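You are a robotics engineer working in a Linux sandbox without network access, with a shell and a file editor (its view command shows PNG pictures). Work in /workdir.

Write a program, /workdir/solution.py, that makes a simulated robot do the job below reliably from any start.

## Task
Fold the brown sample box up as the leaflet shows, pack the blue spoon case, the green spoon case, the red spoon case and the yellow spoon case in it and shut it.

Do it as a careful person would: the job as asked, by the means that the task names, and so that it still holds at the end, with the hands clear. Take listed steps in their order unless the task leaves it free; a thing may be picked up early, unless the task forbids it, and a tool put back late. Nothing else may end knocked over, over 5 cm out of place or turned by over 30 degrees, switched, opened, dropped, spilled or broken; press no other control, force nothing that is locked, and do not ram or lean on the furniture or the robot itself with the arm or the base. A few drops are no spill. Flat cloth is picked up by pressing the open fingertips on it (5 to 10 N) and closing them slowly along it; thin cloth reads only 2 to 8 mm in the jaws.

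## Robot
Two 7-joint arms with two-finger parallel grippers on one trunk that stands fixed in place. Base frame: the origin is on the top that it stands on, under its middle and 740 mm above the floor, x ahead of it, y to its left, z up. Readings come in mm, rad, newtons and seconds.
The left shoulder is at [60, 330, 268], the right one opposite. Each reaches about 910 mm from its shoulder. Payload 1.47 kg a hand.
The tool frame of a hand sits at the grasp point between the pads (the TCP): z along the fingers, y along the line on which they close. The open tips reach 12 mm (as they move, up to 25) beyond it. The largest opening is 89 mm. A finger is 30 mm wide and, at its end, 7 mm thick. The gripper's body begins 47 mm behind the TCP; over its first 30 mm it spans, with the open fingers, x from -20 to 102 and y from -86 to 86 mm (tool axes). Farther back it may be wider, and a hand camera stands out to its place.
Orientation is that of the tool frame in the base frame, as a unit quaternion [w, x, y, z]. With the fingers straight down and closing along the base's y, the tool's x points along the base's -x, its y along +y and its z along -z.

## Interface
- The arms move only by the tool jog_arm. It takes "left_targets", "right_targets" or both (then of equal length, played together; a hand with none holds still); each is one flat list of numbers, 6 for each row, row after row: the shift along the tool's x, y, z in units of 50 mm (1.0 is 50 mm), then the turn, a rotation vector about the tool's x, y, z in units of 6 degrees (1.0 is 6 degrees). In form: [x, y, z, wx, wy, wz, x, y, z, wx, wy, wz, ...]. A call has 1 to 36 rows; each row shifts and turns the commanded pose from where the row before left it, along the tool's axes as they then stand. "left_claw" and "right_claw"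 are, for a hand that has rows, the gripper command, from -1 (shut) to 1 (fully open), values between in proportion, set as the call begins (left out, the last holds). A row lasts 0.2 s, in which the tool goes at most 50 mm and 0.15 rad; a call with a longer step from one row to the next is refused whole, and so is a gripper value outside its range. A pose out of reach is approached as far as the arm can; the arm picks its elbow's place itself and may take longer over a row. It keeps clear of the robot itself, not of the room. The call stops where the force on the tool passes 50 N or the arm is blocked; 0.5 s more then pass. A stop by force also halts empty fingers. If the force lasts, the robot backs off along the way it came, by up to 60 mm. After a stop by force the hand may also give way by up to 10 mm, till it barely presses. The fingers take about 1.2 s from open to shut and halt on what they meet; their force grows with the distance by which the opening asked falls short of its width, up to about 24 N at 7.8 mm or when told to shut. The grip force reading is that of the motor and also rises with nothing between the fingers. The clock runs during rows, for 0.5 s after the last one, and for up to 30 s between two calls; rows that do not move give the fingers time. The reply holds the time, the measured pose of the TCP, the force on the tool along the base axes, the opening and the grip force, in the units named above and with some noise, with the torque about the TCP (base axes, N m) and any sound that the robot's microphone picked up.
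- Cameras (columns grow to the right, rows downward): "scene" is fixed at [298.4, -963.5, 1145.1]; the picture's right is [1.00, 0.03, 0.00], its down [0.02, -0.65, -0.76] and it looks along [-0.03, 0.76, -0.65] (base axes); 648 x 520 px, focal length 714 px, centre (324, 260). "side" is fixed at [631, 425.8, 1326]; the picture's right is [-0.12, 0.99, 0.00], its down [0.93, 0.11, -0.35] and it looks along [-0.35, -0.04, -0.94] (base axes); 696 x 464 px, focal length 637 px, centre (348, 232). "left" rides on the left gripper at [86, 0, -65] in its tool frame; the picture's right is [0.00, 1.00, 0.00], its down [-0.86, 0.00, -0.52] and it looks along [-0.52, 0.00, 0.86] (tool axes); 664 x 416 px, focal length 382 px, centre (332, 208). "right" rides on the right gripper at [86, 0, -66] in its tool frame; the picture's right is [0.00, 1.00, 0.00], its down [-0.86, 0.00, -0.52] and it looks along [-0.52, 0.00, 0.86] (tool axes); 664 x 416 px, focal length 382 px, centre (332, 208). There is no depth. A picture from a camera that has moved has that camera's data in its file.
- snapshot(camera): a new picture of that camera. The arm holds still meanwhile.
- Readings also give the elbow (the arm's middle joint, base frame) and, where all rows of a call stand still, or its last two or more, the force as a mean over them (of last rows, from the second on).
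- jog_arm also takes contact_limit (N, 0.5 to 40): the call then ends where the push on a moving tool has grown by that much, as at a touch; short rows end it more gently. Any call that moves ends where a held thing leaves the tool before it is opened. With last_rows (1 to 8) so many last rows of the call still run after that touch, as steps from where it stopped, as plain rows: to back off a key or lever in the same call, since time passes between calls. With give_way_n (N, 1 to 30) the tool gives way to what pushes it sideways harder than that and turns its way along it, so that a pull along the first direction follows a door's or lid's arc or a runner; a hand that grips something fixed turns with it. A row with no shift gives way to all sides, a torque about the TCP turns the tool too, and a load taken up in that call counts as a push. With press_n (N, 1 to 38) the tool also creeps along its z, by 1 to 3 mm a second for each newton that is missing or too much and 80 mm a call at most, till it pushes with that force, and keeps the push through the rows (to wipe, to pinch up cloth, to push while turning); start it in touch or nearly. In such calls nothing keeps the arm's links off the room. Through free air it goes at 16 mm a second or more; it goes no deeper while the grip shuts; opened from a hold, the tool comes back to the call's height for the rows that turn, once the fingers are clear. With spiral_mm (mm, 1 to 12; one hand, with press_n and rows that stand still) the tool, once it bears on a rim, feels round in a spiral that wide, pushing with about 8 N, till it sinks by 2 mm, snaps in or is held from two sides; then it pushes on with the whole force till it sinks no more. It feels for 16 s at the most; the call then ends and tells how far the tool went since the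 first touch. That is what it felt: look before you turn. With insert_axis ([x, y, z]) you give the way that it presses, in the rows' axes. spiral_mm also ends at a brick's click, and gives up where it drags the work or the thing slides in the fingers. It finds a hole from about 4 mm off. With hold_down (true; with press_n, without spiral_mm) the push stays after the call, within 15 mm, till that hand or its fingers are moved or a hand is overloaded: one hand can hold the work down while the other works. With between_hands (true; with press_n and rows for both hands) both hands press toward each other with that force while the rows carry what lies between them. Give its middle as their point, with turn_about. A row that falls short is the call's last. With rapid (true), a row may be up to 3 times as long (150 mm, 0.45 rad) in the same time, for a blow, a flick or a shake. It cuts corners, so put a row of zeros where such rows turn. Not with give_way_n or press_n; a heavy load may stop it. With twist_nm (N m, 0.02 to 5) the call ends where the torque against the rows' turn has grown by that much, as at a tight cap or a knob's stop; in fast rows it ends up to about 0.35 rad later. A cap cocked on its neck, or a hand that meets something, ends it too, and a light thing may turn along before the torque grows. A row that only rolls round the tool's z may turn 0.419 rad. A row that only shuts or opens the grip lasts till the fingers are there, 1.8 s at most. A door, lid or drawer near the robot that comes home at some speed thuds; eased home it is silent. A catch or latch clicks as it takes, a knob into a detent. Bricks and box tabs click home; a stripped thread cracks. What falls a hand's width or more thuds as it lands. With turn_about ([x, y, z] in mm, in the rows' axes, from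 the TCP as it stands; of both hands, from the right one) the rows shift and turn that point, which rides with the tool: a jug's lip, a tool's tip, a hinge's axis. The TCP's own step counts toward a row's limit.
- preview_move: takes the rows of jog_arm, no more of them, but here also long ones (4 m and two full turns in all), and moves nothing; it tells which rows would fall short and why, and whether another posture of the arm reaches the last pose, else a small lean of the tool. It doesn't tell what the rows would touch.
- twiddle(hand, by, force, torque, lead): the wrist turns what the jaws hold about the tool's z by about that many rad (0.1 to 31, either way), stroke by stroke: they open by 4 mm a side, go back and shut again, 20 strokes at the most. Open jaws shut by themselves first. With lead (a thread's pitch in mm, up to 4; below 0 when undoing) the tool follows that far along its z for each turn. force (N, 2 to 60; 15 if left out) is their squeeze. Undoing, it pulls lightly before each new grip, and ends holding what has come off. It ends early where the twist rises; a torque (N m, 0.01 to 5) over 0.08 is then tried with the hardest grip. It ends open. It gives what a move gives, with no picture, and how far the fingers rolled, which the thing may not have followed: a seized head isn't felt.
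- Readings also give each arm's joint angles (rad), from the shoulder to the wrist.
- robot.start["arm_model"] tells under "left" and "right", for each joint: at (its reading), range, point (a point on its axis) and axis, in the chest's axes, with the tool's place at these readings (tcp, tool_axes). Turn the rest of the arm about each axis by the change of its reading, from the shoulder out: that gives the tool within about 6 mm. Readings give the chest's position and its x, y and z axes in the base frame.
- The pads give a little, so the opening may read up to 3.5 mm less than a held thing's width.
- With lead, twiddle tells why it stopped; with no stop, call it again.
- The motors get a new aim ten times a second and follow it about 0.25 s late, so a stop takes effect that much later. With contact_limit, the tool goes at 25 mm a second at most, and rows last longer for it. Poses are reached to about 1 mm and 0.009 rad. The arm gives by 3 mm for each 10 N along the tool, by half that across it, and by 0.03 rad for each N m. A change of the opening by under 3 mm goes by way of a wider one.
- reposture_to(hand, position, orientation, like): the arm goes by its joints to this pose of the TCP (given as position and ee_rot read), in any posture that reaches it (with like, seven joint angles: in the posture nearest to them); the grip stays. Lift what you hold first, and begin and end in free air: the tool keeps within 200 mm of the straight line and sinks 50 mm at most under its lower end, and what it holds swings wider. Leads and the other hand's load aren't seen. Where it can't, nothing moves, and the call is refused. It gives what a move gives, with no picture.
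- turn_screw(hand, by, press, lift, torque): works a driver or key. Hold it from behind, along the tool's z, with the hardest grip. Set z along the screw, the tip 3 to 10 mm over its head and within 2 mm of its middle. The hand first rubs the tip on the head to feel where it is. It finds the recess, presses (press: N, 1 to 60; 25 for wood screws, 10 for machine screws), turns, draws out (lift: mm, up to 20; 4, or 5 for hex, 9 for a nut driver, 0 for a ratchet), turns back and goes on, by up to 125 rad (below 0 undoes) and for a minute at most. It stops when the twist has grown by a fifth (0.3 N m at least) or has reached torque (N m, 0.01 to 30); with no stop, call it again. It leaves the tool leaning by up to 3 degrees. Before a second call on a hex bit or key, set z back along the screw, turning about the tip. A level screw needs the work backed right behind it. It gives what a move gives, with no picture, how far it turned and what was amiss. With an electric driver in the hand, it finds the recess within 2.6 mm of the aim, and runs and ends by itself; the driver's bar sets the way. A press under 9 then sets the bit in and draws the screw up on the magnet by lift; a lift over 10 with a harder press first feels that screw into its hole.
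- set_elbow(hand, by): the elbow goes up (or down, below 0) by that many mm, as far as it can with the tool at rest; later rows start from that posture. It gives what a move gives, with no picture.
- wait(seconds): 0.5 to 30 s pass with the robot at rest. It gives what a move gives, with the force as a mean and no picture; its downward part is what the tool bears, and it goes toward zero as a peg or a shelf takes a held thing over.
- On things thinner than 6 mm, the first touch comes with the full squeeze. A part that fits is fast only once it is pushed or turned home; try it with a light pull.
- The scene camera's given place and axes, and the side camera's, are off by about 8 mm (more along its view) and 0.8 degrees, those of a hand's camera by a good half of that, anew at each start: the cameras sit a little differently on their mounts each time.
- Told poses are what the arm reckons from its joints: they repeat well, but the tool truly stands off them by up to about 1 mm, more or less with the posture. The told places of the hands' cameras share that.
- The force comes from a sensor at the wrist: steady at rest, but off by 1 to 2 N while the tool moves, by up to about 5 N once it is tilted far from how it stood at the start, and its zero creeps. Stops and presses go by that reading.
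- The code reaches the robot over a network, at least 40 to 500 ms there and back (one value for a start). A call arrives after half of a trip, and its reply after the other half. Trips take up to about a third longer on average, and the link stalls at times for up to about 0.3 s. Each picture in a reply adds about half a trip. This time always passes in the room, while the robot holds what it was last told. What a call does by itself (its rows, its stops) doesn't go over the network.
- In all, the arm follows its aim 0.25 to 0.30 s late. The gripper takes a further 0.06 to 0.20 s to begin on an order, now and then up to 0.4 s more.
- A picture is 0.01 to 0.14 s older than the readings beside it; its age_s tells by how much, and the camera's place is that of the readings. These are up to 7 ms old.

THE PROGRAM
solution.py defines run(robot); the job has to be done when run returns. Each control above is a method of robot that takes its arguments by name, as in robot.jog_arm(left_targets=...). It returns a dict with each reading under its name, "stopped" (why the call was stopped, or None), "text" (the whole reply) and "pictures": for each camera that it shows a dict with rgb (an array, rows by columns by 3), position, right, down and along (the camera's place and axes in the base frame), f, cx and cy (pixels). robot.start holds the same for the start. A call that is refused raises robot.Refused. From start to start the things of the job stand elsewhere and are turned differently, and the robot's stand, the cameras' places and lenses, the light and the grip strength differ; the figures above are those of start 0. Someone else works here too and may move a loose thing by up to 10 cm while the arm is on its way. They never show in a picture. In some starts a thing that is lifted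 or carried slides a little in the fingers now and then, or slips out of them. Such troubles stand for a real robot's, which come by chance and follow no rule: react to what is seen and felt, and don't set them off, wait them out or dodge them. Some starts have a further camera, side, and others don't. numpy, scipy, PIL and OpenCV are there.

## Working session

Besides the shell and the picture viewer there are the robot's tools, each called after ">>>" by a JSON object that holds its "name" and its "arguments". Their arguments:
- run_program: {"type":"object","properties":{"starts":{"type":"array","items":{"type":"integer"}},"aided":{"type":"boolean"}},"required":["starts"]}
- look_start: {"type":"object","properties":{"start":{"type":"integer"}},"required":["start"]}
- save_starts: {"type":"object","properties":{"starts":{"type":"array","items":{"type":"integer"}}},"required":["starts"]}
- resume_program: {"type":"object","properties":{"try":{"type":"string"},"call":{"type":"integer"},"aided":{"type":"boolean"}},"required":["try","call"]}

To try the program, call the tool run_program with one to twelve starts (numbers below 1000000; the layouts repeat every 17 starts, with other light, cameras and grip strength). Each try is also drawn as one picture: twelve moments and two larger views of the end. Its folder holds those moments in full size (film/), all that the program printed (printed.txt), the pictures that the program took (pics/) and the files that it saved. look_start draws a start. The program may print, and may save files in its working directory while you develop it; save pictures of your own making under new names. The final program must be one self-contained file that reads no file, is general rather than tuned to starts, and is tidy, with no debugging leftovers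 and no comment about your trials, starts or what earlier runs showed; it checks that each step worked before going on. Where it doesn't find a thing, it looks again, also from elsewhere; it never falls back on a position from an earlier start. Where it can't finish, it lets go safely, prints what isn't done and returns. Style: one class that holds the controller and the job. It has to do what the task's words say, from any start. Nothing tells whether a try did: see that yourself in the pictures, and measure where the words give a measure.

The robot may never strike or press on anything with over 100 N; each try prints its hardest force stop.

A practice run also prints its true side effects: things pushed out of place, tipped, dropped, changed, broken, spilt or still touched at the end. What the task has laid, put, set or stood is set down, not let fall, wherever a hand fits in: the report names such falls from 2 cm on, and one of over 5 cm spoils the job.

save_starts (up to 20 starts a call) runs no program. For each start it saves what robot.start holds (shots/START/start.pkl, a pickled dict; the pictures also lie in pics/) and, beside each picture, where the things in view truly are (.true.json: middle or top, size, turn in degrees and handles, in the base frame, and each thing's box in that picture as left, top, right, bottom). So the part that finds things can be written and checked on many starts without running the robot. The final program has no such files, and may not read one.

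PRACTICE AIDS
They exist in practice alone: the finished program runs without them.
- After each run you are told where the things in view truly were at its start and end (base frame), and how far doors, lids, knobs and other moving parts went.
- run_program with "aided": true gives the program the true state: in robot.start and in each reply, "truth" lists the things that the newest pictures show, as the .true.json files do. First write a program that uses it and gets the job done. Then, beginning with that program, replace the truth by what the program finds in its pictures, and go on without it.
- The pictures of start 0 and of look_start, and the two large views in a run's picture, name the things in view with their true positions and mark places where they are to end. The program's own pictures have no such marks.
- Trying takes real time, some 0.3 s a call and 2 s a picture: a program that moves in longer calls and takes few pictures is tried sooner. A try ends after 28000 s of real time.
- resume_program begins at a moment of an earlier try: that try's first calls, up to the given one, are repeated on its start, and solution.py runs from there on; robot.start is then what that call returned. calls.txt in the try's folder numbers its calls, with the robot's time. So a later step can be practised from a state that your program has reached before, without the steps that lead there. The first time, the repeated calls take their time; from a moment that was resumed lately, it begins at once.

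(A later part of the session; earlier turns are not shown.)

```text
truly, at the start (base frame, mm): brown sample box middle [161.0, 144.0, 2.0], turned -100.0 degrees; blue spoon case middle [214.0, -73.0, 14.0], turned -96.0 degrees; brown sample box inside top [163.0, 143.0, 3.0], turned -100.0 degrees; green spoon case middle [198.0, -170.0, 14.0], turned -101.0 degrees; red spoon case middle [287.0, -85.0, 14.0], turned -103.0 degrees; yellow spoon case middle [271.0, -181.0, 14.0], turned -97.0 degrees; steel tray middle [243.0, -127.0, 6.0], turned -99.0 degrees; blue t-shirt middle [331.0, -401.0, 22.0], its own corners (two of the hem, then the upper outer ends) [[490.0, -510.0, 40.0], [221.0, -501.0, 34.0], [174.0, -378.0, 20.0], [469.0, -355.0, 36.0]], the middle of its top edge [296.0, -276.0, 44.0], 23% lying open; box leaflet middle [559.0, 183.0, 133.0], turned -82.0 degrees; laundry basket middle [335.0, -400.0, 25.0], turned -90.0 degrees; brown sample box lid middle [334.0, 115.0, 2.0], turned to -0.0 degrees (shut 90.0, open 0.0); brown sample box left lid wing middle [354.0, 217.0, 2.0], turned to 0.0 degrees (shut 90.0, open 0.0); brown sample box lid flap middle [413.0, 101.0, 2.0], turned to 0.0 degrees (shut 90.0, open 0.0); brown sample box right lid wing middle [319.0, 11.0, 2.0], turned to 0.0 degrees (shut 90.0, open 0.0); brown sample box back wall middle [250.0, 129.0, 2.0], turned to -0.0 degrees (shut 90.0, open 0.0); brown sample box left back ear middle [268.0, 242.0, 2.0], turned to 0.0 degrees (shut 90.0, open 0.0)
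truly, at the end (base frame, mm): brown sample box middle [342.0, 141.0, 2.0], turned 8.0 degrees; blue spoon case middle [295.0, 167.0, 13.0], turned 8.0 degrees; brown sample box inside top [341.0, 142.0, 3.0], turned 8.0 degrees; green spoon case middle [303.0, 112.0, 13.0], turned 8.0 degrees; red spoon case middle [375.0, 178.0, 13.0], turned 8.0 degrees; yellow spoon case middle [386.0, 122.0, 13.0], turned 8.0 degrees; brown sample box lid middle [341.0, 148.0, 48.0], turned to 93.5 degrees (shut 90.0, open 0.0); brown sample box back wall middle [332.0, 208.0, 25.0], turned to 87.4 degrees (shut 90.0, open 0.0); brown sample box right back ear middle [397.0, 213.0, 25.0], turned to 89.5 degrees (shut 90.0, open 0.0); brown sample box left back ear middle [268.0, 194.0, 25.0], turned to 89.5 degrees (shut 90.0, open 0.0); brown sample box right lid wing middle [427.0, 157.0, 30.0], turned to 91.5 degrees (shut 90.0, open 0.0); brown sample box left lid wing middle [255.0, 133.0, 30.0], turned to 89.6 degrees (shut 90.0, open 0.0); brown sample box wall top middle [351.0, 78.0, 49.0], turned to 87.4 degrees (shut 90.0, open 0.0); brown sample box right side middle [433.0, 154.0, 25.0], turned to 89.4 degrees (shut 90.0, open 0.0); brown sample box left side middle [251.0, 128.0, 25.0], turned to 89.4 degrees (shut 90.0, open 0.0); brown sample box lid flap middle [349.0, 86.0, 27.0], turned to 86.1 degrees (shut 90.0, open 0.0)
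truly, parts that move: brown sample box lid turns from 90 (shut) to 0 (open) degrees: -0 at the start, -0.3 to 93.5 on the way, 93.5 at the end; brown sample box left lid wing turns from 90 (shut) to 0 (open) degrees: 0 at the start, 0 to 166.6 on the way, 89.6 at the end; brown sample box lid flap turns from 90 (shut) to 0 (open) degrees: 0 at the start, 0 to 144.7 on the way, 86.1 at the end; brown sample box right lid wing turns from 90 (shut) to 0 (open) degrees: 0 at the start, 0 to 165.6 on the way, 91.5 at the end; brown sample box back wall turns from 90 (shut) to 0 (open) degrees: -0 at the start, -0.5 to 90.6 on the way, 87.4 at the end; brown sample box left back ear turns from 90 (shut) to 0 (open) degrees: 0 at the start, -32.4 to 153.7 on the way, 89.5 at the end; brown sample box right back ear turns from 90 (shut) to 0 (open) degrees: 0 at the start, -54.3 to 154.3 on the way, 89.5 at the end; brown sample box right side turns from 90 (shut) to 0 (open) degrees: 0 at the start, 0 to 154.9 on the way, 89.4 at the end
The box is folded, packed and shut.

start 97: the program ran to its end; ended at 1359 s after 686 calls; force stops 0; side effects: none; picture: runs/080_start97/film.png
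truly, at the start (base frame, mm): brown sample box middle [161.0, 144.0, 2.0], turned -100.0 degrees; blue spoon case middle [214.0, -73.0, 14.0], turned -96.0 degrees; brown sample box inside top [163.0, 143.0, 3.0], turned -100.0 degrees; green spoon case middle [198.0, -170.0, 14.0], turned -101.0 degrees; red spoon case middle [287.0, -85.0, 14.0], turned -103.0 degrees; yellow spoon case middle [271.0, -181.0, 14.0], turned -97.0 degrees; box leaflet middle [559.0, 183.0, 133.0], turned -82.0 degrees; brown sample box lid flap middle [413.0, 101.0, 2.0], turned to 0.0 degrees (shut 90.0, open 0.0); brown sample box left lid wing middle [354.0, 217.0, 2.0], turned to 0.0 degrees (shut 90.0, open 0.0); brown sample box lid middle [334.0, 115.0, 2.0], turned to -0.0 degrees (shut 90.0, open 0.0); brown sample box right lid wing middle [319.0, 11.0, 2.0], turned to 0.0 degrees (shut 90.0, open 0.0); steel tray middle [243.0, -127.0, 6.0], turned -99.0 degrees; brown sample box back wall middle [250.0, 129.0, 2.0], turned to -0.0 degrees (shut 90.0, open 0.0); brown sample box left back ear middle [268.0, 242.0, 2.0], turned to 0.0 degrees (shut 90.0, open 0.0); blue t-shirt middle [331.0, -401.0, 22.0], its own corners (two of the hem, then the upper outer ends) [[490.0, -510.0, 40.0], [221.0, -501.0, 34.0], [174.0, -378.0, 20.0], [469.0, -355.0, 36.0]], the middle of its top edge [296.0, -276.0, 44.0], 23% lying open; laundry basket middle [335.0, -400.0, 25.0], turned -90.0 degrees
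truly, at the end (base frame, mm): brown sample box middle [318.0, 126.0, 2.0], turned 0.0 degrees; blue spoon case middle [358.0, 159.0, 13.0], turned -180.0 degrees; brown sample box inside top [318.0, 128.0, 3.0], turned 0.0 degrees; green spoon case middle [358.0, 103.0, 13.0], turned -180.0 degrees; red spoon case middle [276.0, 161.0, 13.0], turned -180.0 degrees; yellow spoon case middle [273.0, 106.0, 13.0], turned -180.0 degrees; brown sample box lid middle [318.0, 133.0, 47.0], turned to 94.1 degrees (shut 90.0, open 0.0); brown sample box back wall middle [318.0, 194.0, 25.0], turned to 87.4 degrees (shut 90.0, open 0.0); brown sample box right back ear middle [383.0, 189.0, 25.0], turned to 89.5 degrees (shut 90.0, open 0.0); brown sample box left back ear middle [253.0, 190.0, 25.0], turned to 89.5 degrees (shut 90.0, open 0.0); brown sample box right lid wing middle [404.0, 131.0, 29.0], turned to 92.5 degrees (shut 90.0, open 0.0); brown sample box left lid wing middle [231.0, 131.0, 29.0], turned to 89.1 degrees (shut 90.0, open 0.0); brown sample box wall top middle [318.0, 63.0, 49.0], turned to 87.1 degrees (shut 90.0, open 0.0); brown sample box right side middle [410.0, 126.0, 25.0], turned to 89.5 degrees (shut 90.0, open 0.0); brown sample box left side middle [226.0, 127.0, 25.0], turned to 89.5 degrees (shut 90.0, open 0.0); brown sample box lid flap middle [318.0, 71.0, 26.0], turned to 85.6 degrees (shut 90.0, open 0.0)
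truly, parts that move: brown sample box lid flap turns from 90 (shut) to 0 (open) degrees: 0 at the start, 0 to 141.3 on the way, 85.6 at the end; brown sample box left lid wing turns from 90 (shut) to 0 (open) degrees: 0 at the start, 0 to 164.9 on the way, 89.1 at the end; brown sample box lid turns from 90 (shut) to 0 (open) degrees: -0 at the start, -0.1 to 94.1 on the way, 94.1 at the end; brown sample box right lid wing turns from 90 (shut) to 0 (open) degrees: 0 at the start, 0 to 166.5 on the way, 92.5 at the end; brown sample box back wall turns from 90 (shut) to 0 (open) degrees: -0 at the start, -0.6 to 90.6 on the way, 87.4 at the end; brown sample box left back ear turns from 90 (shut) to 0 (open) degrees: 0 at the start, -24.7 to 151.8 on the way, 89.5 at the end; brown sample box right back ear turns from 90 (shut) to 0 (open) degrees: 0 at the start, -48.3 to 155.8 on the way, 89.5 at the end; brown sample box right side turns from 90 (shut) to 0 (open) degrees: 0 at the start, 0 to 152.5 on the way, 89.5 at the end
The box is folded, packed and shut.

start 77: the program ran to its end; ended at 1305 s after 635 calls; force stops 0; side effects: none; picture: runs/080_start77/film.png
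truly, at the start (base frame, mm): brown sample box middle [32.0, -169.0, 2.0], turned -89.0 degrees; blue spoon case middle [265.0, -446.0, 14.0], turned 177.0 degrees; brown sample box inside top [33.0, -169.0, 3.0], turned -89.0 degrees; green spoon case middle [167.0, -437.0, 14.0], turned 172.0 degrees; red spoon case middle [257.0, -520.0, 14.0], turned 170.0 degrees; yellow spoon case middle [160.0, -510.0, 14.0], turned 176.0 degrees; box leaflet middle [502.0, -120.0, 133.0], turned -89.0 degrees; blue t-shirt middle [281.0, -750.0, 22.0], its own corners (two of the hem, then the upper outer ends) [[441.0, -860.0, 40.0], [171.0, -851.0, 34.0], [124.0, -728.0, 20.0], [419.0, -704.0, 36.0]], the middle of its top edge [247.0, -626.0, 44.0], 23% lying open; laundry basket middle [285.0, -750.0, 25.0], turned -90.0 degrees; brown sample box lid flap middle [288.0, -164.0, 2.0], turned to 0.0 degrees (shut 90.0, open 0.0); brown sample box left lid wing middle [208.0, -61.0, 2.0], turned to 0.0 degrees (shut 90.0, open 0.0); steel tray middle [212.0, -478.0, 6.0], turned 174.0 degrees; brown sample box lid middle [207.0, -166.0, 2.0], turned to -0.0 degrees (shut 90.0, open 0.0); brown sample box left back ear middle [119.0, -52.0, 2.0], turned to 0.0 degrees (shut 90.0, open 0.0)
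truly, at the end (base frame, mm): brown sample box middle [279.0, 9.0, 2.0], turned -5.0 degrees; blue spoon case middle [241.0, 45.0, 13.0], turned -5.0 degrees; brown sample box inside top [280.0, 11.0, 3.0], turned -5.0 degrees; green spoon case middle [323.0, 32.0, 13.0], turned -5.0 degrees; red spoon case middle [238.0, -10.0, 13.0], turned -5.0 degrees; yellow spoon case middle [320.0, -18.0, 13.0], turned -5.0 degrees; brown sample box wall top middle [274.0, -54.0, 49.0], turned to 89.0 degrees (shut 90.0, open 0.0); brown sample box lid middle [280.0, 16.0, 48.0], turned to 92.8 degrees (shut 90.0, open 0.0); brown sample box back wall middle [286.0, 77.0, 25.0], turned to 87.3 degrees (shut 90.0, open 0.0); brown sample box lid flap middle [275.0, -46.0, 29.0], turned to 86.8 degrees (shut 90.0, open 0.0); brown sample box front wall middle [274.0, -57.0, 25.0], turned to 89.4 degrees (shut 90.0, open 0.0); brown sample box inner wall middle [274.0, -50.0, 26.0], turned to 90.1 degrees (shut 90.0, open 0.0); brown sample box right back ear middle [350.0, 67.0, 25.0], turned to 89.4 degrees (shut 90.0, open 0.0); brown sample box left back ear middle [220.0, 78.0, 25.0], turned to 89.4 degrees (shut 90.0, open 0.0); brown sample box right front ear middle [336.0, -59.0, 25.0], turned to 89.6 degrees (shut 90.0, open 0.0); brown sample box right lid wing middle [366.0, 6.0, 31.0], turned to 92.0 degrees (shut 90.0, open 0.0)
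truly, parts that move: brown sample box lid flap turns from 90 (shut) to 0 (open) degrees: 0 at the start, 0 to 141.9 on the way, 86.8 at the end; brown sample box left lid wing turns from 90 (shut) to 0 (open) degrees: 0 at the start, 0 to 163.1 on the way, 90.9 at the end; brown sample box lid turns from 90 (shut) to 0 (open) degrees: -0 at the start, -0.1 to 92.8 on the way, 92.8 at the end; brown sample box left back ear turns from 90 (shut) to 0 (open) degrees: 0 at the start, -31.9 to 153.5 on the way, 89.4 at the end; brown sample box back wall turns from 90 (shut) to 0 (open) degrees: -0 at the start, -0.3 to 90.6 on the way, 87.3 at the end; brown sample box left side turns from 90 (shut) to 0 (open) degrees: 0 at the start, 0 to 148.5 on the way, 89.2 at the end; brown sample box right lid wing turns from 90 (shut) to 0 (open) degrees: 0 at the start, 0 to 165.4 on the way, 92 at the end; brown sample box right back ear turns from 90 (shut) to 0 (open) degrees: 0 at the start, -45.4 to 154.6 on the way, 89.4 at the end
The box is folded, packed and shut.

start 76: the program ran to its end; ended at 1149 s after 656 calls; force stops 0; side effects: none; picture: runs/080_start76/film.png
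truly, at the start (base frame, mm): brown sample box middle [64.0, -163.0, 2.0], turned -86.0 degrees; blue spoon case middle [103.0, -537.0, 14.0], turned 0.0 degrees; brown sample box inside top [66.0, -163.0, 3.0], turned -86.0 degrees; green spoon case middle [201.0, -543.0, 14.0], turned -5.0 degrees; red spoon case middle [108.0, -463.0, 14.0], turned -7.0 degrees; yellow spoon case middle [205.0, -469.0, 14.0], turned -1.0 degrees; box leaflet middle [491.0, -116.0, 133.0], turned -74.0 degrees; brown sample box lid flap middle [319.0, -145.0, 2.0], turned to 0.0 degrees (shut 90.0, open 0.0); brown sample box left lid wing middle [234.0, -46.0, 2.0], turned to 0.0 degrees (shut 90.0, open 0.0); brown sample box lid middle [239.0, -151.0, 2.0], turned to -0.0 degrees (shut 90.0, open 0.0); blue t-shirt middle [281.0, -751.0, 22.0], its own corners (two of the hem, then the upper outer ends) [[440.0, -860.0, 40.0], [171.0, -851.0, 34.0], [124.0, -728.0, 20.0], [419.0, -705.0, 36.0]], the middle of its top edge [246.0, -626.0, 44.0], 23% lying open; laundry basket middle [285.0, -750.0, 25.0], turned -90.0 degrees; steel tray middle [154.0, -503.0, 6.0], turned -3.0 degrees; brown sample box right lid wing middle [249.0, -255.0, 2.0], turned to 0.0 degrees (shut 90.0, open 0.0); brown sample box left back ear middle [145.0, -42.0, 2.0], turned to 0.0 degrees (shut 90.0, open 0.0); brown sample box back wall middle [154.0, -157.0, 2.0], turned to -0.0 degrees (shut 90.0, open 0.0)
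truly, at the end (base frame, mm): brown sample box middle [261.0, 202.0, 2.0], turned -61.0 degrees; blue spoon case middle [269.0, 254.0, 13.0], turned -61.0 degrees; brown sample box inside top [263.0, 202.0, 3.0], turned -61.0 degrees; green spoon case middle [304.0, 176.0, 13.0], turned -63.0 degrees; red spoon case middle [258.0, 155.0, 13.0], turned 119.0 degrees; yellow spoon case middle [218.0, 229.0, 13.0], turned -61.0 degrees; brown sample box wall top middle [206.0, 171.0, 49.0], turned to 87.8 degrees (shut 90.0, open 0.0); brown sample box front wall middle [203.0, 169.0, 25.0], turned to 89.4 degrees (shut 90.0, open 0.0); brown sample box lid flap middle [213.0, 175.0, 29.0], turned to 86.6 degrees (shut 90.0, open 0.0); brown sample box inner wall middle [209.0, 173.0, 26.0], turned to 91.4 degrees (shut 90.0, open 0.0); brown sample box right front ear middle [236.0, 116.0, 25.0], turned to 89.6 degrees (shut 90.0, open 0.0); brown sample box lid middle [267.0, 205.0, 48.0], turned to 93.0 degrees (shut 90.0, open 0.0); brown sample box left lid wing middle [223.0, 279.0, 31.0], turned to 91.7 degrees (shut 90.0, open 0.0); brown sample box right lid wing middle [307.0, 128.0, 31.0], turned to 91.2 degrees (shut 90.0, open 0.0); brown sample box left side middle [217.0, 282.0, 25.0], turned to 89.2 degrees (shut 90.0, open 0.0); brown sample box right side middle [306.0, 121.0, 25.0], turned to 89.2 degrees (shut 90.0, open 0.0)
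truly, parts that move: brown sample box lid flap turns from 90 (shut) to 0 (open) degrees: 0 at the start, 0 to 142.8 on the way, 86.6 at the end; brown sample box left lid wing turns from 90 (shut) to 0 (open) degrees: 0 at the start, 0 to 166.7 on the way, 91.7 at the end; brown sample box lid turns from 90 (shut) to 0 (open) degrees: -0 at the start, -0 to 93 on the way, 93 at the end; brown sample box right lid wing turns from 90 (shut) to 0 (open) degrees: 0 at the start, 0 to 165.3 on the way, 91.2 at the end; brown sample box left back ear turns from 90 (shut) to 0 (open) degrees: 0 at the start, -37.8 to 155.2 on the way, 89.4 at the end; brown sample box back wall turns from 90 (shut) to 0 (open) degrees: -0 at the start, -0.3 to 90.6 on the way, 87.3 at the end; brown sample box left side turns from 90 (shut) to 0 (open) degrees: 0 at the start, 0 to 150.1 on the way, 89.2 at the end; brown sample box left front ear turns from 90 (shut) to 0 (open) degrees: -0 at the start, -37.9 to 147.5 on the way, 89.6 at the end
The box is folded, packed and shut.

start 70: the program ran to its end; ended at 1097 s after 650 calls; force stops 0; side effects: none; picture: runs/080_start70/film.png
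truly, at the start (base frame, mm): brown sample box middle [252.0, -396.0, 2.0], turned -25.0 degrees; blue spoon case middle [480.0, -476.0, 14.0], turned -114.0 degrees; brown sample box inside top [252.0, -395.0, 3.0], turned -25.0 degrees; green spoon case middle [435.0, -563.0, 14.0], turned -119.0 degrees; red spoon case middle [546.0, -510.0, 14.0], turned -121.0 degrees; yellow spoon case middle [501.0, -597.0, 14.0], turned -115.0 degrees; box leaflet middle [589.0, -83.0, 133.0], turned -46.0 degrees; brown sample box right side middle [356.0, -445.0, 2.0], turned to 0.0 degrees (shut 90.0, open 0.0); brown sample box right front ear middle [317.0, -529.0, 2.0], turned to -0.0 degrees (shut 90.0, open 0.0); brown sample box lid flap middle [359.0, -164.0, 2.0], turned to 0.0 degrees (shut 90.0, open 0.0); brown sample box right back ear middle [394.0, -363.0, 2.0], turned to 0.0 degrees (shut 90.0, open 0.0); brown sample box front wall middle [214.0, -478.0, 2.0], turned to -0.0 degrees (shut 90.0, open 0.0); brown sample box wall top middle [203.0, -503.0, 2.0], turned to -0.0 degrees (shut 90.0, open 0.0); steel tray middle [490.0, -537.0, 6.0], turned -117.0 degrees; brown sample box inner wall middle [191.0, -527.0, 2.0], turned to -0.0 degrees (shut 90.0, open 0.0); brown sample box back wall middle [290.0, -314.0, 2.0], turned to -0.0 degrees (shut 90.0, open 0.0)
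truly, at the end (base frame, mm): brown sample box middle [317.0, -146.0, 2.0], turned 179.0 degrees; blue spoon case middle [273.0, -178.0, 13.0], turned -2.0 degrees; brown sample box inside top [317.0, -148.0, 3.0], turned 179.0 degrees; green spoon case middle [275.0, -122.0, 13.0], turned -2.0 degrees; red spoon case middle [357.0, -180.0, 13.0], turned -2.0 degrees; yellow spoon case middle [362.0, -123.0, 13.0], turned -2.0 degrees; brown sample box wall top middle [319.0, -83.0, 49.0], turned to 86.9 degrees (shut 90.0, open 0.0); brown sample box lid middle [317.0, -153.0, 47.0], turned to 93.9 degrees (shut 90.0, open 0.0); brown sample box back wall middle [316.0, -214.0, 25.0], turned to 87.4 degrees (shut 90.0, open 0.0); brown sample box front wall middle [319.0, -80.0, 25.0], turned to 89.4 degrees (shut 90.0, open 0.0); brown sample box inner wall middle [318.0, -87.0, 26.0], turned to 92.2 degrees (shut 90.0, open 0.0); brown sample box lid flap middle [318.0, -91.0, 26.0], turned to 85.7 degrees (shut 90.0, open 0.0); brown sample box left back ear middle [381.0, -211.0, 25.0], turned to 89.5 degrees (shut 90.0, open 0.0); brown sample box right back ear middle [251.0, -208.0, 25.0], turned to 89.5 degrees (shut 90.0, open 0.0); brown sample box right lid wing middle [230.0, -149.0, 29.0], turned to 90.5 degrees (shut 90.0, open 0.0); brown sample box left lid wing middle [404.0, -153.0, 29.0], turned to 89.6 degrees (shut 90.0, open 0.0)
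truly, parts that move: brown sample box right side turns from 90 (shut) to 0 (open) degrees: 0 at the start, 0 to 152.7 on the way, 89.4 at the end; brown sample box right front ear turns from 90 (shut) to 0 (open) degrees: -0 at the start, -47 to 152.1 on the way, 89.6 at the end; brown sample box lid flap turns from 90 (shut) to 0 (open) degrees: 0 at the start, 0 to 139.5 on the way, 85.7 at the end; brown sample box right back ear turns from 90 (shut) to 0 (open) degrees: 0 at the start, -46.9 to 153.6 on the way, 89.5 at the end; brown sample box front wall turns from 90 (shut) to 0 (open) degrees: -0 at the start, -0 to 90.7 on the way, 89.4 at the end; brown sample box wall top turns from 90 (shut) to 0 (open) degrees: -0 at the start, -0 to 97.6 on the way, 86.9 at the end; brown sample box inner wall turns from 90 (shut) to 0 (open) degrees: -0 at the start, -5.6 to 108.6 on the way, 92.2 at the end; brown sample box back wall turns from 90 (shut) to 0 (open) degrees: -0 at the start, -0.8 to 90.6 on the way, 87.4 at the end
Trying the red again: the red case is not in the fingers.
The box is folded, packed and shut.

start 69: the program ran to its end; ended at 1156 s after 602 calls; force stops 0; side effects: none; picture: runs/080_start69/film.png
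truly, at the start (base frame, mm): brown sample box middle [200.0, 258.0, 2.0], turned 99.0 degrees; blue spoon case middle [324.0, 514.0, 14.0], turned 88.0 degrees; brown sample box inside top [198.0, 258.0, 3.0], turned 99.0 degrees; green spoon case middle [333.0, 611.0, 14.0], turned 83.0 degrees; red spoon case middle [251.0, 521.0, 14.0], turned 81.0 degrees; yellow spoon case middle [260.0, 618.0, 14.0], turned 87.0 degrees; blue t-shirt middle [19.0, 751.0, 22.0], its own corners (two of the hem, then the upper outer ends) [[-140.0, 860.0, 40.0], [129.0, 851.0, 34.0], [176.0, 728.0, 20.0], [-119.0, 705.0, 36.0]], the middle of its top edge [54.0, 626.0, 44.0], 23% lying open; laundry basket middle [15.0, 750.0, 25.0], turned 90.0 degrees; brown sample box left front ear middle [310.0, 160.0, 2.0], turned to -0.0 degrees (shut 90.0, open 0.0); steel tray middle [292.0, 566.0, 6.0], turned 85.0 degrees; brown sample box left side middle [219.0, 145.0, 2.0], turned to 0.0 degrees (shut 90.0, open 0.0); brown sample box inner wall middle [342.0, 282.0, 2.0], turned to 0.0 degrees (shut 90.0, open 0.0); brown sample box wall top middle [316.0, 278.0, 2.0], turned to -0.0 degrees (shut 90.0, open 0.0); brown sample box front wall middle [289.0, 273.0, 2.0], turned to -0.0 degrees (shut 90.0, open 0.0); brown sample box left back ear middle [130.0, 130.0, 2.0], turned to 0.0 degrees (shut 90.0, open 0.0)
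truly, at the end (base frame, mm): brown sample box middle [305.0, -5.0, 2.0], turned -174.0 degrees; blue spoon case middle [348.0, -33.0, 13.0], turned 6.0 degrees; brown sample box inside top [305.0, -7.0, 3.0], turned -174.0 degrees; green spoon case middle [345.0, 23.0, 13.0], turned 6.0 degrees; red spoon case middle [260.0, -42.0, 13.0], turned 5.0 degrees; yellow spoon case middle [261.0, 16.0, 13.0], turned 6.0 degrees; brown sample box wall top middle [298.0, 58.0, 49.0], turned to 88.3 degrees (shut 90.0, open 0.0); brown sample box front wall middle [298.0, 62.0, 25.0], turned to 89.4 degrees (shut 90.0, open 0.0); brown sample box inner wall middle [298.0, 55.0, 26.0], turned to 90.9 degrees (shut 90.0, open 0.0); brown sample box lid flap middle [299.0, 50.0, 27.0], turned to 86.1 degrees (shut 90.0, open 0.0); brown sample box right front ear middle [236.0, 52.0, 25.0], turned to 89.6 degrees (shut 90.0, open 0.0); brown sample box left front ear middle [360.0, 65.0, 25.0], turned to 89.6 degrees (shut 90.0, open 0.0); brown sample box lid middle [306.0, -12.0, 47.0], turned to 93.6 degrees (shut 90.0, open 0.0); brown sample box right lid wing middle [219.0, -19.0, 30.0], turned to 90.9 degrees (shut 90.0, open 0.0); brown sample box left lid wing middle [391.0, 0.0, 30.0], turned to 93.3 degrees (shut 90.0, open 0.0); brown sample box right side middle [214.0, -14.0, 25.0], turned to 89.4 degrees (shut 90.0, open 0.0)
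truly, parts that move: brown sample box left front ear turns from 90 (shut) to 0 (open) degrees: -0 at the start, -49.7 to 151.3 on the way, 89.6 at the end; brown sample box left side turns from 90 (shut) to 0 (open) degrees: 0 at the start, 0 to 153.5 on the way, 89.4 at the end; brown sample box inner wall turns from 90 (shut) to 0 (open) degrees: 0 at the start, -5.4 to 108.4 on the way, 90.9 at the end; brown sample box wall top turns from 90 (shut) to 0 (open) degrees: -0 at the start, -0 to 98.6 on the way, 88.3 at the end; brown sample box front wall turns from 90 (shut) to 0 (open) degrees: -0 at the start, -0.1 to 90.7 on the way, 89.4 at the end; brown sample box left back ear turns from 90 (shut) to 0 (open) degrees: 0 at the start, -49.7 to 155.1 on the way, 89.5 at the end; brown sample box left lid wing turns from 90 (shut) to 0 (open) degrees: 0 at the start, 0 to 166.6 on the way, 93.3 at the end; brown sample box back wall turns from 90 (shut) to 0 (open) degrees: -0 at the start, -0.4 to 90.6 on the way, 87.4 at the end
The box is folded, packed and shut.

start 71: the program ran to its end; ended at 1172 s after 623 calls; force stops 0; side effects: none; picture: runs/080_start71/film.png
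truly, at the start (base frame, mm): brown sample box middle [166.0, -41.0, 2.0], turned 117.0 degrees; blue spoon case middle [252.0, 225.0, 14.0], turned 89.0 degrees; brown sample box inside top [164.0, -42.0, 3.0], turned 117.0 degrees; green spoon case middle [259.0, 323.0, 14.0], turned 84.0 degrees; red spoon case middle [178.0, 231.0, 14.0], turned 82.0 degrees; yellow spoon case middle [185.0, 329.0, 14.0], turned 88.0 degrees; brown sample box inner wall middle [293.0, 25.0, 2.0], turned to 0.0 degrees (shut 90.0, open 0.0); brown sample box wall top middle [270.0, 13.0, 2.0], turned to -0.0 degrees (shut 90.0, open 0.0); brown sample box left front ear middle [301.0, -101.0, 2.0], turned to -0.0 degrees (shut 90.0, open 0.0); brown sample box front wall middle [246.0, 1.0, 2.0], turned to -0.0 degrees (shut 90.0, open 0.0); brown sample box right front ear middle [195.0, 104.0, 2.0], turned to -0.0 degrees (shut 90.0, open 0.0); brown sample box left side middle [219.0, -143.0, 2.0], turned to 0.0 degrees (shut 90.0, open 0.0); steel tray middle [219.0, 277.0, 6.0], turned 86.0 degrees; brown sample box right side middle [113.0, 61.0, 2.0], turned to 0.0 degrees (shut 90.0, open 0.0)
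truly, at the end (base frame, mm): brown sample box middle [318.0, -346.0, 2.0], turned -11.0 degrees; blue spoon case middle [366.0, -322.0, 13.0], turned -11.0 degrees; brown sample box inside top [318.0, -344.0, 3.0], turned -11.0 degrees; green spoon case middle [283.0, -304.0, 13.0], turned -10.0 degrees; red spoon case middle [273.0, -361.0, 13.0], turned 170.0 degrees; yellow spoon case middle [356.0, -378.0, 13.0], turned -10.0 degrees; brown sample box wall top middle [306.0, -408.0, 49.0], turned to 84.0 degrees (shut 90.0, open 0.0); brown sample box lid middle [319.0, -339.0, 48.0], turned to 93.1 degrees (shut 90.0, open 0.0); brown sample box back wall middle [331.0, -279.0, 25.0], turned to 87.3 degrees (shut 90.0, open 0.0); brown sample box lid flap middle [308.0, -400.0, 28.0], turned to 86.5 degrees (shut 90.0, open 0.0); brown sample box front wall middle [306.0, -412.0, 25.0], turned to 89.4 degrees (shut 90.0, open 0.0); brown sample box inner wall middle [307.0, -405.0, 26.0], turned to 95.1 degrees (shut 90.0, open 0.0); brown sample box right back ear middle [394.0, -296.0, 25.0], turned to 89.5 degrees (shut 90.0, open 0.0); brown sample box left back ear middle [266.0, -272.0, 25.0], turned to 89.5 degrees (shut 90.0, open 0.0); brown sample box right front ear middle [368.0, -420.0, 25.0], turned to 89.6 degrees (shut 90.0, open 0.0); brown sample box left front ear middle [245.0, -397.0, 25.0], turned to 89.6 degrees (shut 90.0, open 0.0)
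truly, parts that move: brown sample box inner wall turns from 90 (shut) to 0 (open) degrees: 0 at the start, -2.7 to 108.8 on the way, 95.1 at the end; brown sample box wall top turns from 90 (shut) to 0 (open) degrees: -0 at the start, -0 to 98.5 on the way, 84 at the end; brown sample box left front ear turns from 90 (shut) to 0 (open) degrees: -0 at the start, -50.2 to 153.3 on the way, 89.6 at the end; brown sample box front wall turns from 90 (shut) to 0 (open) degrees: -0 at the start, -0 to 90.6 on the way, 89.4 at the end; brown sample box right front ear turns from 90 (shut) to 0 (open) degrees: -0 at the start, -75.2 to 150.9 on the way, 89.6 at the end; brown sample box left side turns from 90 (shut) to 0 (open) degrees: 0 at the start, 0 to 153.7 on the way, 89.3 at the end; brown sample box right side turns from 90 (shut) to 0 (open) degrees: 0 at the start, 0 to 160.5 on the way, 89 at the end; brown sample box back wall turns from 90 (shut) to 0 (open) degrees: -0 at the start, -0.4 to 90.6 on the way, 87.3 at the end
The box is folded, packed and shut.

start 72: the program ran to its end; ended at 1219 s after 680 calls; force stops 0; side effects: none; picture: runs/080_start72/film.png
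truly, at the start (base frame, mm): brown sample box middle [153.0, 76.0, 2.0], turned 109.0 degrees; blue spoon case middle [251.0, 322.0, 14.0], turned 89.0 degrees; brown sample box inside top [152.0, 76.0, 3.0], turned 109.0 degrees; green spoon case middle [257.0, 419.0, 14.0], turned 84.0 degrees; red spoon case middle [177.0, 326.0, 14.0], turned 82.0 degrees; yellow spoon case middle [183.0, 424.0, 14.0], turned 88.0 degrees; blue t-shirt middle [-31.0, 651.0, 22.0], its own corners (two of the hem, then the upper outer ends) [[-190.0, 760.0, 40.0], [80.0, 751.0, 34.0], [126.0, 628.0, 20.0], [-169.0, 605.0, 36.0]], the middle of its top edge [4.0, 526.0, 44.0], 23% lying open; laundry basket middle [-35.0, 650.0, 25.0], turned 90.0 degrees; brown sample box left front ear middle [278.0, -2.0, 2.0], turned to -0.0 degrees (shut 90.0, open 0.0); brown sample box inner wall middle [289.0, 123.0, 2.0], turned to 0.0 degrees (shut 90.0, open 0.0); brown sample box wall top middle [264.0, 115.0, 2.0], turned to -0.0 degrees (shut 90.0, open 0.0); brown sample box front wall middle [239.0, 106.0, 2.0], turned to -0.0 degrees (shut 90.0, open 0.0); brown sample box left side middle [191.0, -32.0, 2.0], turned to 0.0 degrees (shut 90.0, open 0.0); brown sample box right front ear middle [203.0, 215.0, 2.0], turned to -0.0 degrees (shut 90.0, open 0.0); steel tray middle [217.0, 373.0, 6.0], turned 86.0 degrees; brown sample box left back ear middle [106.0, -62.0, 2.0], turned to 0.0 degrees (shut 90.0, open 0.0)
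truly, at the end (base frame, mm): brown sample box middle [270.0, 15.0, 2.0], turned -176.0 degrees; blue spoon case middle [223.0, -21.0, 13.0], turned 2.0 degrees; brown sample box inside top [270.0, 13.0, 3.0], turned -176.0 degrees; green spoon case middle [220.0, 34.0, 13.0], turned 3.0 degrees; red spoon case middle [310.0, 41.0, 13.0], turned -175.0 degrees; yellow spoon case middle [315.0, -16.0, 13.0], turned -174.0 degrees; brown sample box wall top middle [266.0, 78.0, 49.0], turned to 85.8 degrees (shut 90.0, open 0.0); brown sample box front wall middle [266.0, 81.0, 25.0], turned to 89.4 degrees (shut 90.0, open 0.0); brown sample box lid flap middle [267.0, 70.0, 31.0], turned to 87.4 degrees (shut 90.0, open 0.0); brown sample box inner wall middle [266.0, 74.0, 26.0], turned to 93.3 degrees (shut 90.0, open 0.0); brown sample box right front ear middle [204.0, 74.0, 26.0], turned to 89.6 degrees (shut 90.0, open 0.0); brown sample box left front ear middle [329.0, 82.0, 26.0], turned to 89.6 degrees (shut 90.0, open 0.0); brown sample box lid middle [271.0, 8.0, 49.0], turned to 92.2 degrees (shut 90.0, open 0.0); brown sample box right lid wing middle [184.0, 5.0, 32.0], turned to 91.2 degrees (shut 90.0, open 0.0); brown sample box left lid wing middle [357.0, 16.0, 32.0], turned to 91.5 degrees (shut 90.0, open 0.0); brown sample box right side middle [179.0, 9.0, 25.0], turned to 89.1 degrees (shut 90.0, open 0.0)
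truly, parts that move: brown sample box left front ear turns from 90 (shut) to 0 (open) degrees: -0 at the start, -71.4 to 150 on the way, 89.6 at the end; brown sample box inner wall turns from 90 (shut) to 0 (open) degrees: 0 at the start, -1.3 to 109.7 on the way, 93.3 at the end; brown sample box wall top turns from 90 (shut) to 0 (open) degrees: -0 at the start, -0 to 97.8 on the way, 85.8 at the end; brown sample box front wall turns from 90 (shut) to 0 (open) degrees: -0 at the start, -0.1 to 90.7 on the way, 89.4 at the end; brown sample box left side turns from 90 (shut) to 0 (open) degrees: 0 at the start, 0 to 159.7 on the way, 89 at the end; brown sample box right front ear turns from 90 (shut) to 0 (open) degrees: -0 at the start, -71.2 to 152.7 on the way, 89.6 at the end; brown sample box left back ear turns from 90 (shut) to 0 (open) degrees: 0 at the start, -71.4 to 154.6 on the way, 89.4 at the end; brown sample box back wall turns from 90 (shut) to 0 (open) degrees: -0 at the start, -0.7 to 90.6 on the way, 87.3 at the end
Trying the red again: the red case cannot be reached.
Trying the red again: the red case cannot be reached.
Trying the red again: the red case cannot be reached.
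The box is folded, packed and shut.

start 73: the program ran to its end; ended at 1157 s after 612 calls; force stops 0; side effects: none; picture: runs/080_start73/film.png
truly, at the start (base frame, mm): brown sample box middle [216.0, -38.0, 2.0], turned 118.0 degrees; blue spoon case middle [265.0, 235.0, 14.0], turned 98.0 degrees; brown sample box inside top [215.0, -39.0, 3.0], turned 118.0 degrees; green spoon case middle [256.0, 333.0, 14.0], turned 93.0 degrees; red spoon case middle [191.0, 228.0, 14.0], turned 91.0 degrees; yellow spoon case middle [182.0, 326.0, 14.0], turned 97.0 degrees; brown sample box inner wall middle [344.0, 29.0, 2.0], turned to 0.0 degrees (shut 90.0, open 0.0); brown sample box wall top middle [320.0, 16.0, 2.0], turned to -0.0 degrees (shut 90.0, open 0.0); brown sample box front wall middle [296.0, 4.0, 2.0], turned to -0.0 degrees (shut 90.0, open 0.0); brown sample box left front ear middle [351.0, -97.0, 2.0], turned to -0.0 degrees (shut 90.0, open 0.0); brown sample box right front ear middle [245.0, 107.0, 2.0], turned to -0.0 degrees (shut 90.0, open 0.0); brown sample box left side middle [270.0, -140.0, 2.0], turned to 0.0 degrees (shut 90.0, open 0.0); brown sample box right side middle [163.0, 64.0, 2.0], turned to 0.0 degrees (shut 90.0, open 0.0); steel tray middle [223.0, 280.0, 6.0], turned 95.0 degrees; brown sample box back wall middle [136.0, -80.0, 2.0], turned to -0.0 degrees (shut 90.0, open 0.0); brown sample box left back ear middle [190.0, -181.0, 2.0], turned to 0.0 degrees (shut 90.0, open 0.0)
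truly, at the end (base frame, mm): brown sample box middle [311.0, 18.0, 2.0], turned -171.0 degrees; blue spoon case middle [281.0, -19.0, 13.0], turned -171.0 degrees; brown sample box inside top [312.0, 16.0, 3.0], turned -171.0 degrees; green spoon case middle [362.0, -3.0, 13.0], turned 8.0 degrees; red spoon case middle [346.0, 47.0, 13.0], turned 8.0 degrees; yellow spoon case middle [273.0, 36.0, 13.0], turned -172.0 degrees; brown sample box wall top middle [302.0, 81.0, 49.0], turned to 88.2 degrees (shut 90.0, open 0.0); brown sample box front wall middle [301.0, 84.0, 25.0], turned to 89.4 degrees (shut 90.0, open 0.0); brown sample box lid flap middle [303.0, 73.0, 28.0], turned to 86.4 degrees (shut 90.0, open 0.0); brown sample box inner wall middle [302.0, 77.0, 26.0], turned to 90.9 degrees (shut 90.0, open 0.0); brown sample box right front ear middle [240.0, 72.0, 25.0], turned to 89.6 degrees (shut 90.0, open 0.0); brown sample box left front ear middle [364.0, 90.0, 25.0], turned to 89.6 degrees (shut 90.0, open 0.0); brown sample box lid middle [312.0, 11.0, 48.0], turned to 93.2 degrees (shut 90.0, open 0.0); brown sample box right lid wing middle [226.0, 1.0, 30.0], turned to 90.8 degrees (shut 90.0, open 0.0); brown sample box left lid wing middle [398.0, 27.0, 30.0], turned to 91.0 degrees (shut 90.0, open 0.0); brown sample box right side middle [220.0, 5.0, 25.0], turned to 89.3 degrees (shut 90.0, open 0.0)
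truly, parts that move: brown sample box inner wall turns from 90 (shut) to 0 (open) degrees: 0 at the start, -6.2 to 108.4 on the way, 90.9 at the end; brown sample box wall top turns from 90 (shut) to 0 (open) degrees: -0 at the start, -0 to 98.6 on the way, 88.2 at the end; brown sample box front wall turns from 90 (shut) to 0 (open) degrees: -0 at the start, -0 to 90.6 on the way, 89.4 at the end; brown sample box left front ear turns from 90 (shut) to 0 (open) degrees: -0 at the start, -61.3 to 148.9 on the way, 89.6 at the end; brown sample box right front ear turns from 90 (shut) to 0 (open) degrees: -0 at the start, -63 to 152.5 on the way, 89.6 at the end; brown sample box left side turns from 90 (shut) to 0 (open) degrees: 0 at the start, 0 to 156.8 on the way, 89.1 at the end; brown sample box right side turns from 90 (shut) to 0 (open) degrees: 0 at the start, 0 to 157.3 on the way, 89.3 at the end; brown sample box back wall turns from 90 (shut) to 0 (open) degrees: -0 at the start, -0.4 to 90.6 on the way, 87.3 at the end
The box is folded, packed and shut.

start 74: the program ran to its end; ended at 1009 s after 587 calls; force stops 0; side effects: none; picture: runs/080_start74/film.png
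truly, at the start (base frame, mm): brown sample box middle [214.0, -27.0, 2.0], turned 83.0 degrees; blue spoon case middle [286.0, 330.0, 14.0], turned -159.0 degrees; brown sample box inside top [213.0, -26.0, 3.0], turned 83.0 degrees; green spoon case middle [193.0, 300.0, 14.0], turned -164.0 degrees; red spoon case middle [309.0, 260.0, 14.0], turned -166.0 degrees; yellow spoon case middle [216.0, 230.0, 14.0], turned -160.0 degrees; brown sample box inner wall middle [357.0, -44.0, 2.0], turned to 0.0 degrees (shut 90.0, open 0.0); brown sample box wall top middle [331.0, -41.0, 2.0], turned to -0.0 degrees (shut 90.0, open 0.0); brown sample box right front ear middle [320.0, 76.0, 2.0], turned to -0.0 degrees (shut 90.0, open 0.0); brown sample box front wall middle [304.0, -37.0, 2.0], turned to -0.0 degrees (shut 90.0, open 0.0); brown sample box left front ear middle [292.0, -152.0, 2.0], turned to -0.0 degrees (shut 90.0, open 0.0); brown sample box right side middle [228.0, 88.0, 2.0], turned to 0.0 degrees (shut 90.0, open 0.0); steel tray middle [251.0, 280.0, 6.0], turned -162.0 degrees; brown sample box left side middle [201.0, -141.0, 2.0], turned to 0.0 degrees (shut 90.0, open 0.0); brown sample box right back ear middle [139.0, 98.0, 2.0], turned to 0.0 degrees (shut 90.0, open 0.0)
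truly, at the end (base frame, mm): brown sample box middle [322.0, -330.0, 2.0], turned -3.0 degrees; blue spoon case middle [282.0, -300.0, 13.0], turned 176.0 degrees; brown sample box inside top [322.0, -328.0, 3.0], turned -3.0 degrees; green spoon case middle [278.0, -351.0, 13.0], turned 177.0 degrees; red spoon case middle [367.0, -297.0, 13.0], turned 175.0 degrees; yellow spoon case middle [362.0, -356.0, 13.0], turned -3.0 degrees; brown sample box wall top middle [318.0, -393.0, 49.0], turned to 87.5 degrees (shut 90.0, open 0.0); brown sample box lid middle [322.0, -323.0, 47.0], turned to 94.1 degrees (shut 90.0, open 0.0); brown sample box back wall middle [326.0, -262.0, 25.0], turned to 87.4 degrees (shut 90.0, open 0.0); brown sample box front wall middle [318.0, -397.0, 25.0], turned to 89.4 degrees (shut 90.0, open 0.0); brown sample box inner wall middle [318.0, -390.0, 26.0], turned to 91.6 degrees (shut 90.0, open 0.0); brown sample box lid flap middle [319.0, -385.0, 26.0], turned to 85.6 degrees (shut 90.0, open 0.0); brown sample box left back ear middle [260.0, -263.0, 25.0], turned to 89.5 degrees (shut 90.0, open 0.0); brown sample box right back ear middle [391.0, -270.0, 25.0], turned to 89.5 degrees (shut 90.0, open 0.0); brown sample box left front ear middle [256.0, -390.0, 25.0], turned to 89.6 degrees (shut 90.0, open 0.0); brown sample box right front ear middle [381.0, -397.0, 25.0], turned to 89.6 degrees (shut 90.0, open 0.0)
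truly, parts that move: brown sample box inner wall turns from 90 (shut) to 0 (open) degrees: 0 at the start, -5.5 to 108.3 on the way, 91.6 at the end; brown sample box wall top turns from 90 (shut) to 0 (open) degrees: -0 at the start, -0 to 98.4 on the way, 87.5 at the end; brown sample box right front ear turns from 90 (shut) to 0 (open) degrees: -0 at the start, -73 to 149 on the way, 89.6 at the end; brown sample box front wall turns from 90 (shut) to 0 (open) degrees: -0 at the start, -0.1 to 90.6 on the way, 89.4 at the end; brown sample box left front ear turns from 90 (shut) to 0 (open) degrees: -0 at the start, -57.9 to 154.1 on the way, 89.6 at the end; brown sample box right side turns from 90 (shut) to 0 (open) degrees: 0 at the start, 0 to 160 on the way, 89.1 at the end; brown sample box left side turns from 90 (shut) to 0 (open) degrees: 0 at the start, 0 to 155.9 on the way, 89.5 at the end; brown sample box right back ear turns from 90 (shut) to 0 (open) degrees: 0 at the start, -73 to 154.2 on the way, 89.5 at the end
The box is folded, packed and shut.
```

```bash
cd /workdir; grep -n "MOVE\|TROUBLE\|== STEP\|NOWAY" runs/080_start83/log.txt | head -20; echo; grep -n "MOVE\|TROUBLE\|== STEP\|NOWAY\|CASE" runs/080_start100/log.txt | cut -c1-190 | head -80; cat dev/p4.py
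```

```text
16:  NOWAY the left arm was refused its way: it found no way there; nothing moved
69:  NOWAY there is no free way for the arms
70:  NOWAY there is no free way for the arms
71:  NOWAY there is no free way for the arms
79:  MOVE flap right [-165.     0.    21.9] [ 0. -1.  0.] [170.2 147.4 174.2] -> [145.2 147.4 174.2] 2 cost 890 1s
80:== STEP left wing call 61 try 0 t 93 real 220 mem 375
123:== STEP left side call 95 try 0 t 163 real 343 mem 375
124:!! TROUBLE left side there is no place for the box where the left side can be reached
131:== STEP left side call 99 try 1 t 170 real 356 mem 375
132:!! TROUBLE left side there is no place for the box where the left side can be reached
139:== STEP left side call 103 try 2 t 175 real 368 mem 375
140:!! TROUBLE left side there is no place for the box where the left side can be reached
147:== STEP right side call 107 try 0 t 180 real 377 mem 375
148:!! TROUBLE right side there is no place for the box where the right side can be reached
155:== STEP right side call 111 try 1 t 185 real 386 mem 375
156:!! TROUBLE right side there is no place for the box where the right side can be reached
163:== STEP right side call 115 try 2 t 190 real 396 mem 375
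164:!! TROUBLE right side there is no place for the box where the right side can be reached
171:== STEP left side call 119 try 3 t 194 real 406 mem 375
172:!! TROUBLE left side there is no place for the box where the left side can be reached

17:  NOWAY the left arm was refused its way: it found no way there; nothing moved
36:  NOWAY there is no free way for the arms
45:  CASE blue None 0.00 true ([141.0, -143.0, 14.0], -16.0, 0)
46:  CASE green [ 229.  -172.5  159. ] 0.62 true ([234.0, -175.0, 14.0], -21.0, 0)
47:  CASE red None 0.33 true ([165.0, -73.0, 14.0], -23.0, 0)
48:  CASE yellow [ 252.7 -103.3  165. ] 0.67 true ([258.0, -105.0, 14.0], -17.0, 0)
58:  NOWAY the left arm was refused its way: it found no way there; nothing moved
83:  CASE blue None 0.00 true ([141.0, -143.0, 14.0], -16.0, 0)
84:  CASE green [ 231.2 -173.4  159. ] 0.66 true ([234.0, -175.0, 14.0], -21.0, 0)
85:  CASE red None 0.33 true ([165.0, -73.0, 14.0], -23.0, 0)
86:  CASE yellow [ 255.  -105.1  165. ] 0.67 true ([258.0, -105.0, 14.0], -17.0, 0)
89:  CASE blue [ 141.1 -143.7  165. ] 0.76 true ([141.0, -143.0, 14.0], -16.0, 0)
90:  CASE red [165.2 -73.8 159. ] 0.70 true ([165.0, -73.0, 14.0], -23.0, 0)
91:  MOVE left wing right [-165.     0.    21.9] [ 0. -1.  0.] [169.3 146.7 174.2] -> [119.3 146.7 174.2] 3 cost 1052 0s
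92:  MOVE flap right [-165.     0.    21.9] [ 0. -1.  0.] [169.3 146.7 174.2] -> [119.3 171.7 174.2] 3 cost 914 1s
93:== STEP right wing call 71 try 0 t 96 real 199 mem 453
150:== STEP left side call 117 try 0 t 172 real 333 mem 453
151:  MOVE left side right [-185.    85.3   42.3] [1. 0. 0.] [170.2 150.8 173.7] -> [220.2 225.8 123.7] 7 cost 1837 3s
215:== STEP right side call 168 try 0 t 260 real 459 mem 453
216:  MOVE right side right [-32.  -94.2  42.3] [1. 0. 0.] [222.  225.  123.8] -> [272.  125.   -6.2] 16 cost 2679 5s
279:== STEP left front ear call 218 try 0 t 349 real 600 mem 453
303:== STEP left back ear call 235 try 0 t 375 real 646 mem 453
329:== STEP right front ear call 254 try 0 t 409 real 711 mem 453
357:== STEP right back ear call 275 try 0 t 445 real 773 mem 453
358:!! TROUBLE right back ear there is no place for the box where the right back ear can be reached
365:== STEP right back ear call 279 try 1 t 451 real 786 mem 453
366:!! TROUBLE right back ear there is no place for the box where the right back ear can be reached
373:== STEP right back ear call 283 try 2 t 457 real 798 mem 453
374:  MOVE right back ear right [ 32.  -97.1  42.3] [1. 0. 0.] [270.2 121.   -6.2] -> [295.2 246.   93.8] 11 cost 2673 14s
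423:== STEP front wall call 321 try 0 t 545 real 984 mem 453
505:== STEP left wing call 390 try 0 t 653 real 1187 mem 453
506:  MOVE left wing left [ 63.5 -32.   50.3] [ 0. -1.  0.] [299.5 249.1  92.3] -> [299.5 274.1  82.3] 2 cost 668 5s
566:== STEP flap call 437 try 0 t 733 real 1305 mem 453
607:== STEP blue call 469 try 0 t 784 real 1379 mem 453
611:  CASE blue None 0.00 true ([296.0, -119.0, 14.0], -69.0, 0)
612:!! TROUBLE blue the blue case is not where it was
621:== STEP blue call 478 try 1 t 793 real 1391 mem 453
624:  CASE blue [ 296.2 -117.7  111. ] 0.72 true ([296.0, -119.0, 14.0], -69.0, 0)
630:  CASE blue [ 295.2 -118.6  111. ] 0.74 true ([296.0, -119.0, 14.0], -69.0, 0)
645:  CASE blue [340.2 244.2 171. ] 0.52 true ([341.0, 243.0, 13.0], -9.0, 0)
646:== STEP green call 497 try 0 t 829 real 1439 mem 453
651:  CASE green None 0.05 true ([327.0, -211.0, 14.0], -74.0, 0)
652:!! TROUBLE green the green case is not where it was
659:== STEP green call 505 try 1 t 839 real 1453 mem 453
662:  CASE green [ 326.1 -210.4  105. ] 0.43 true ([327.0, -211.0, 14.0], -74.0, 0)
667:  CASE green [ 326.4 -210.2  105. ] 0.53 true ([327.0, -211.0, 14.0], -74.0, 0)
683:  CASE green [264.1 256.2 171. ] 0.32 true ([260.0, 256.0, 13.0], 171.0, 0)
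684:== STEP red call 524 try 0 t 877 real 1503 mem 453
689:  CASE red None 0.00 true ([365.0, -95.0, 14.0], -75.0, 0)
690:!! TROUBLE red the red case is not where it was
697:== STEP red call 532 try 1 t 887 real 1516 mem 453
700:  CASE red [365.1 -95.3 105. ] 0.76 true ([365.0, -95.0, 14.0], -75.0, 0)
707:  CASE red [363.4 -96.4 105. ] 0.70 true ([365.0, -95.0, 14.0], -75.0, 0)
724:  CASE red [347.1 296.4 171. ] 0.43 true ([348.0, 295.0, 13.0], 172.0, 0)
725:== STEP yellow call 554 try 0 t 927 real 1578 mem 453
730:  CASE yellow None 0.34 true ([396.0, -188.0, 14.0], -70.0, 0)
731:!! TROUBLE yellow the yellow case is not where it was
738:== STEP yellow call 562 try 1 t 941 real 1597 mem 453
741:  CASE yellow None 0.00 true ([396.0, -188.0, 14.0], -70.0, 0)
745:  CASE yellow None 0.00 true ([396.0, -188.0, 14.0], -70.0, 0)
749:  CASE yellow None 0.10 true ([396.0, -188.0, 14.0], -70.0, 0)
753:  CASE yellow None 0.00 true ([396.0, -188.0, 14.0], -70.0, 0)
756:  CASE yellow [ 395.4 -185.8  111. ] 0.52 true ([396.0, -188.0, 14.0], -70.0, 0)
761:  CASE yellow [ 395.3 -185.7  111. ] 0.74 true ([396.0, -188.0, 14.0], -70.0, 0)
776:  CASE yellow [267.7 311.2 171. ] 0.41 true ([266.0, 310.0, 13.0], 171.0, 0)
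777:== STEP back wall call 591 try 0 t 987 real 1669 mem 453
779:  MOVE back wall left [ 63.5 -32.   50.3] [ 0. -1.  0.] [306.6 278.6  81.2] -> [306.6 353.6  91.2] 4 cost 704 5s
840:== STEP lid call 640 try 0 t 1085 real 1863 mem 453
842:  MOVE lid left [ 63.5 -32.   50.3] [ 0. -1.  0.] [308.6 355.6  90.8] -> [258.6 380.6 100.8] 3 cost 561 4s
from p1 import *
for a in sys.argv[1:]:
    run,call=a.split(':'); j=Job.__new__(Job); j.__dict__.update(pickle.load(open(f'runs/{run}/state{call}.pkl','rb'))); j.daring=0; j.vacant=[]; j.tries=Counter()
    j.table=j.table[np.minimum(abs(j.table[:,0]),abs(j.table[:,1]))<.1] if '13' in run else j.table
    j.chart(j.things,np.zeros((0,3))); simulate(j,a)
```

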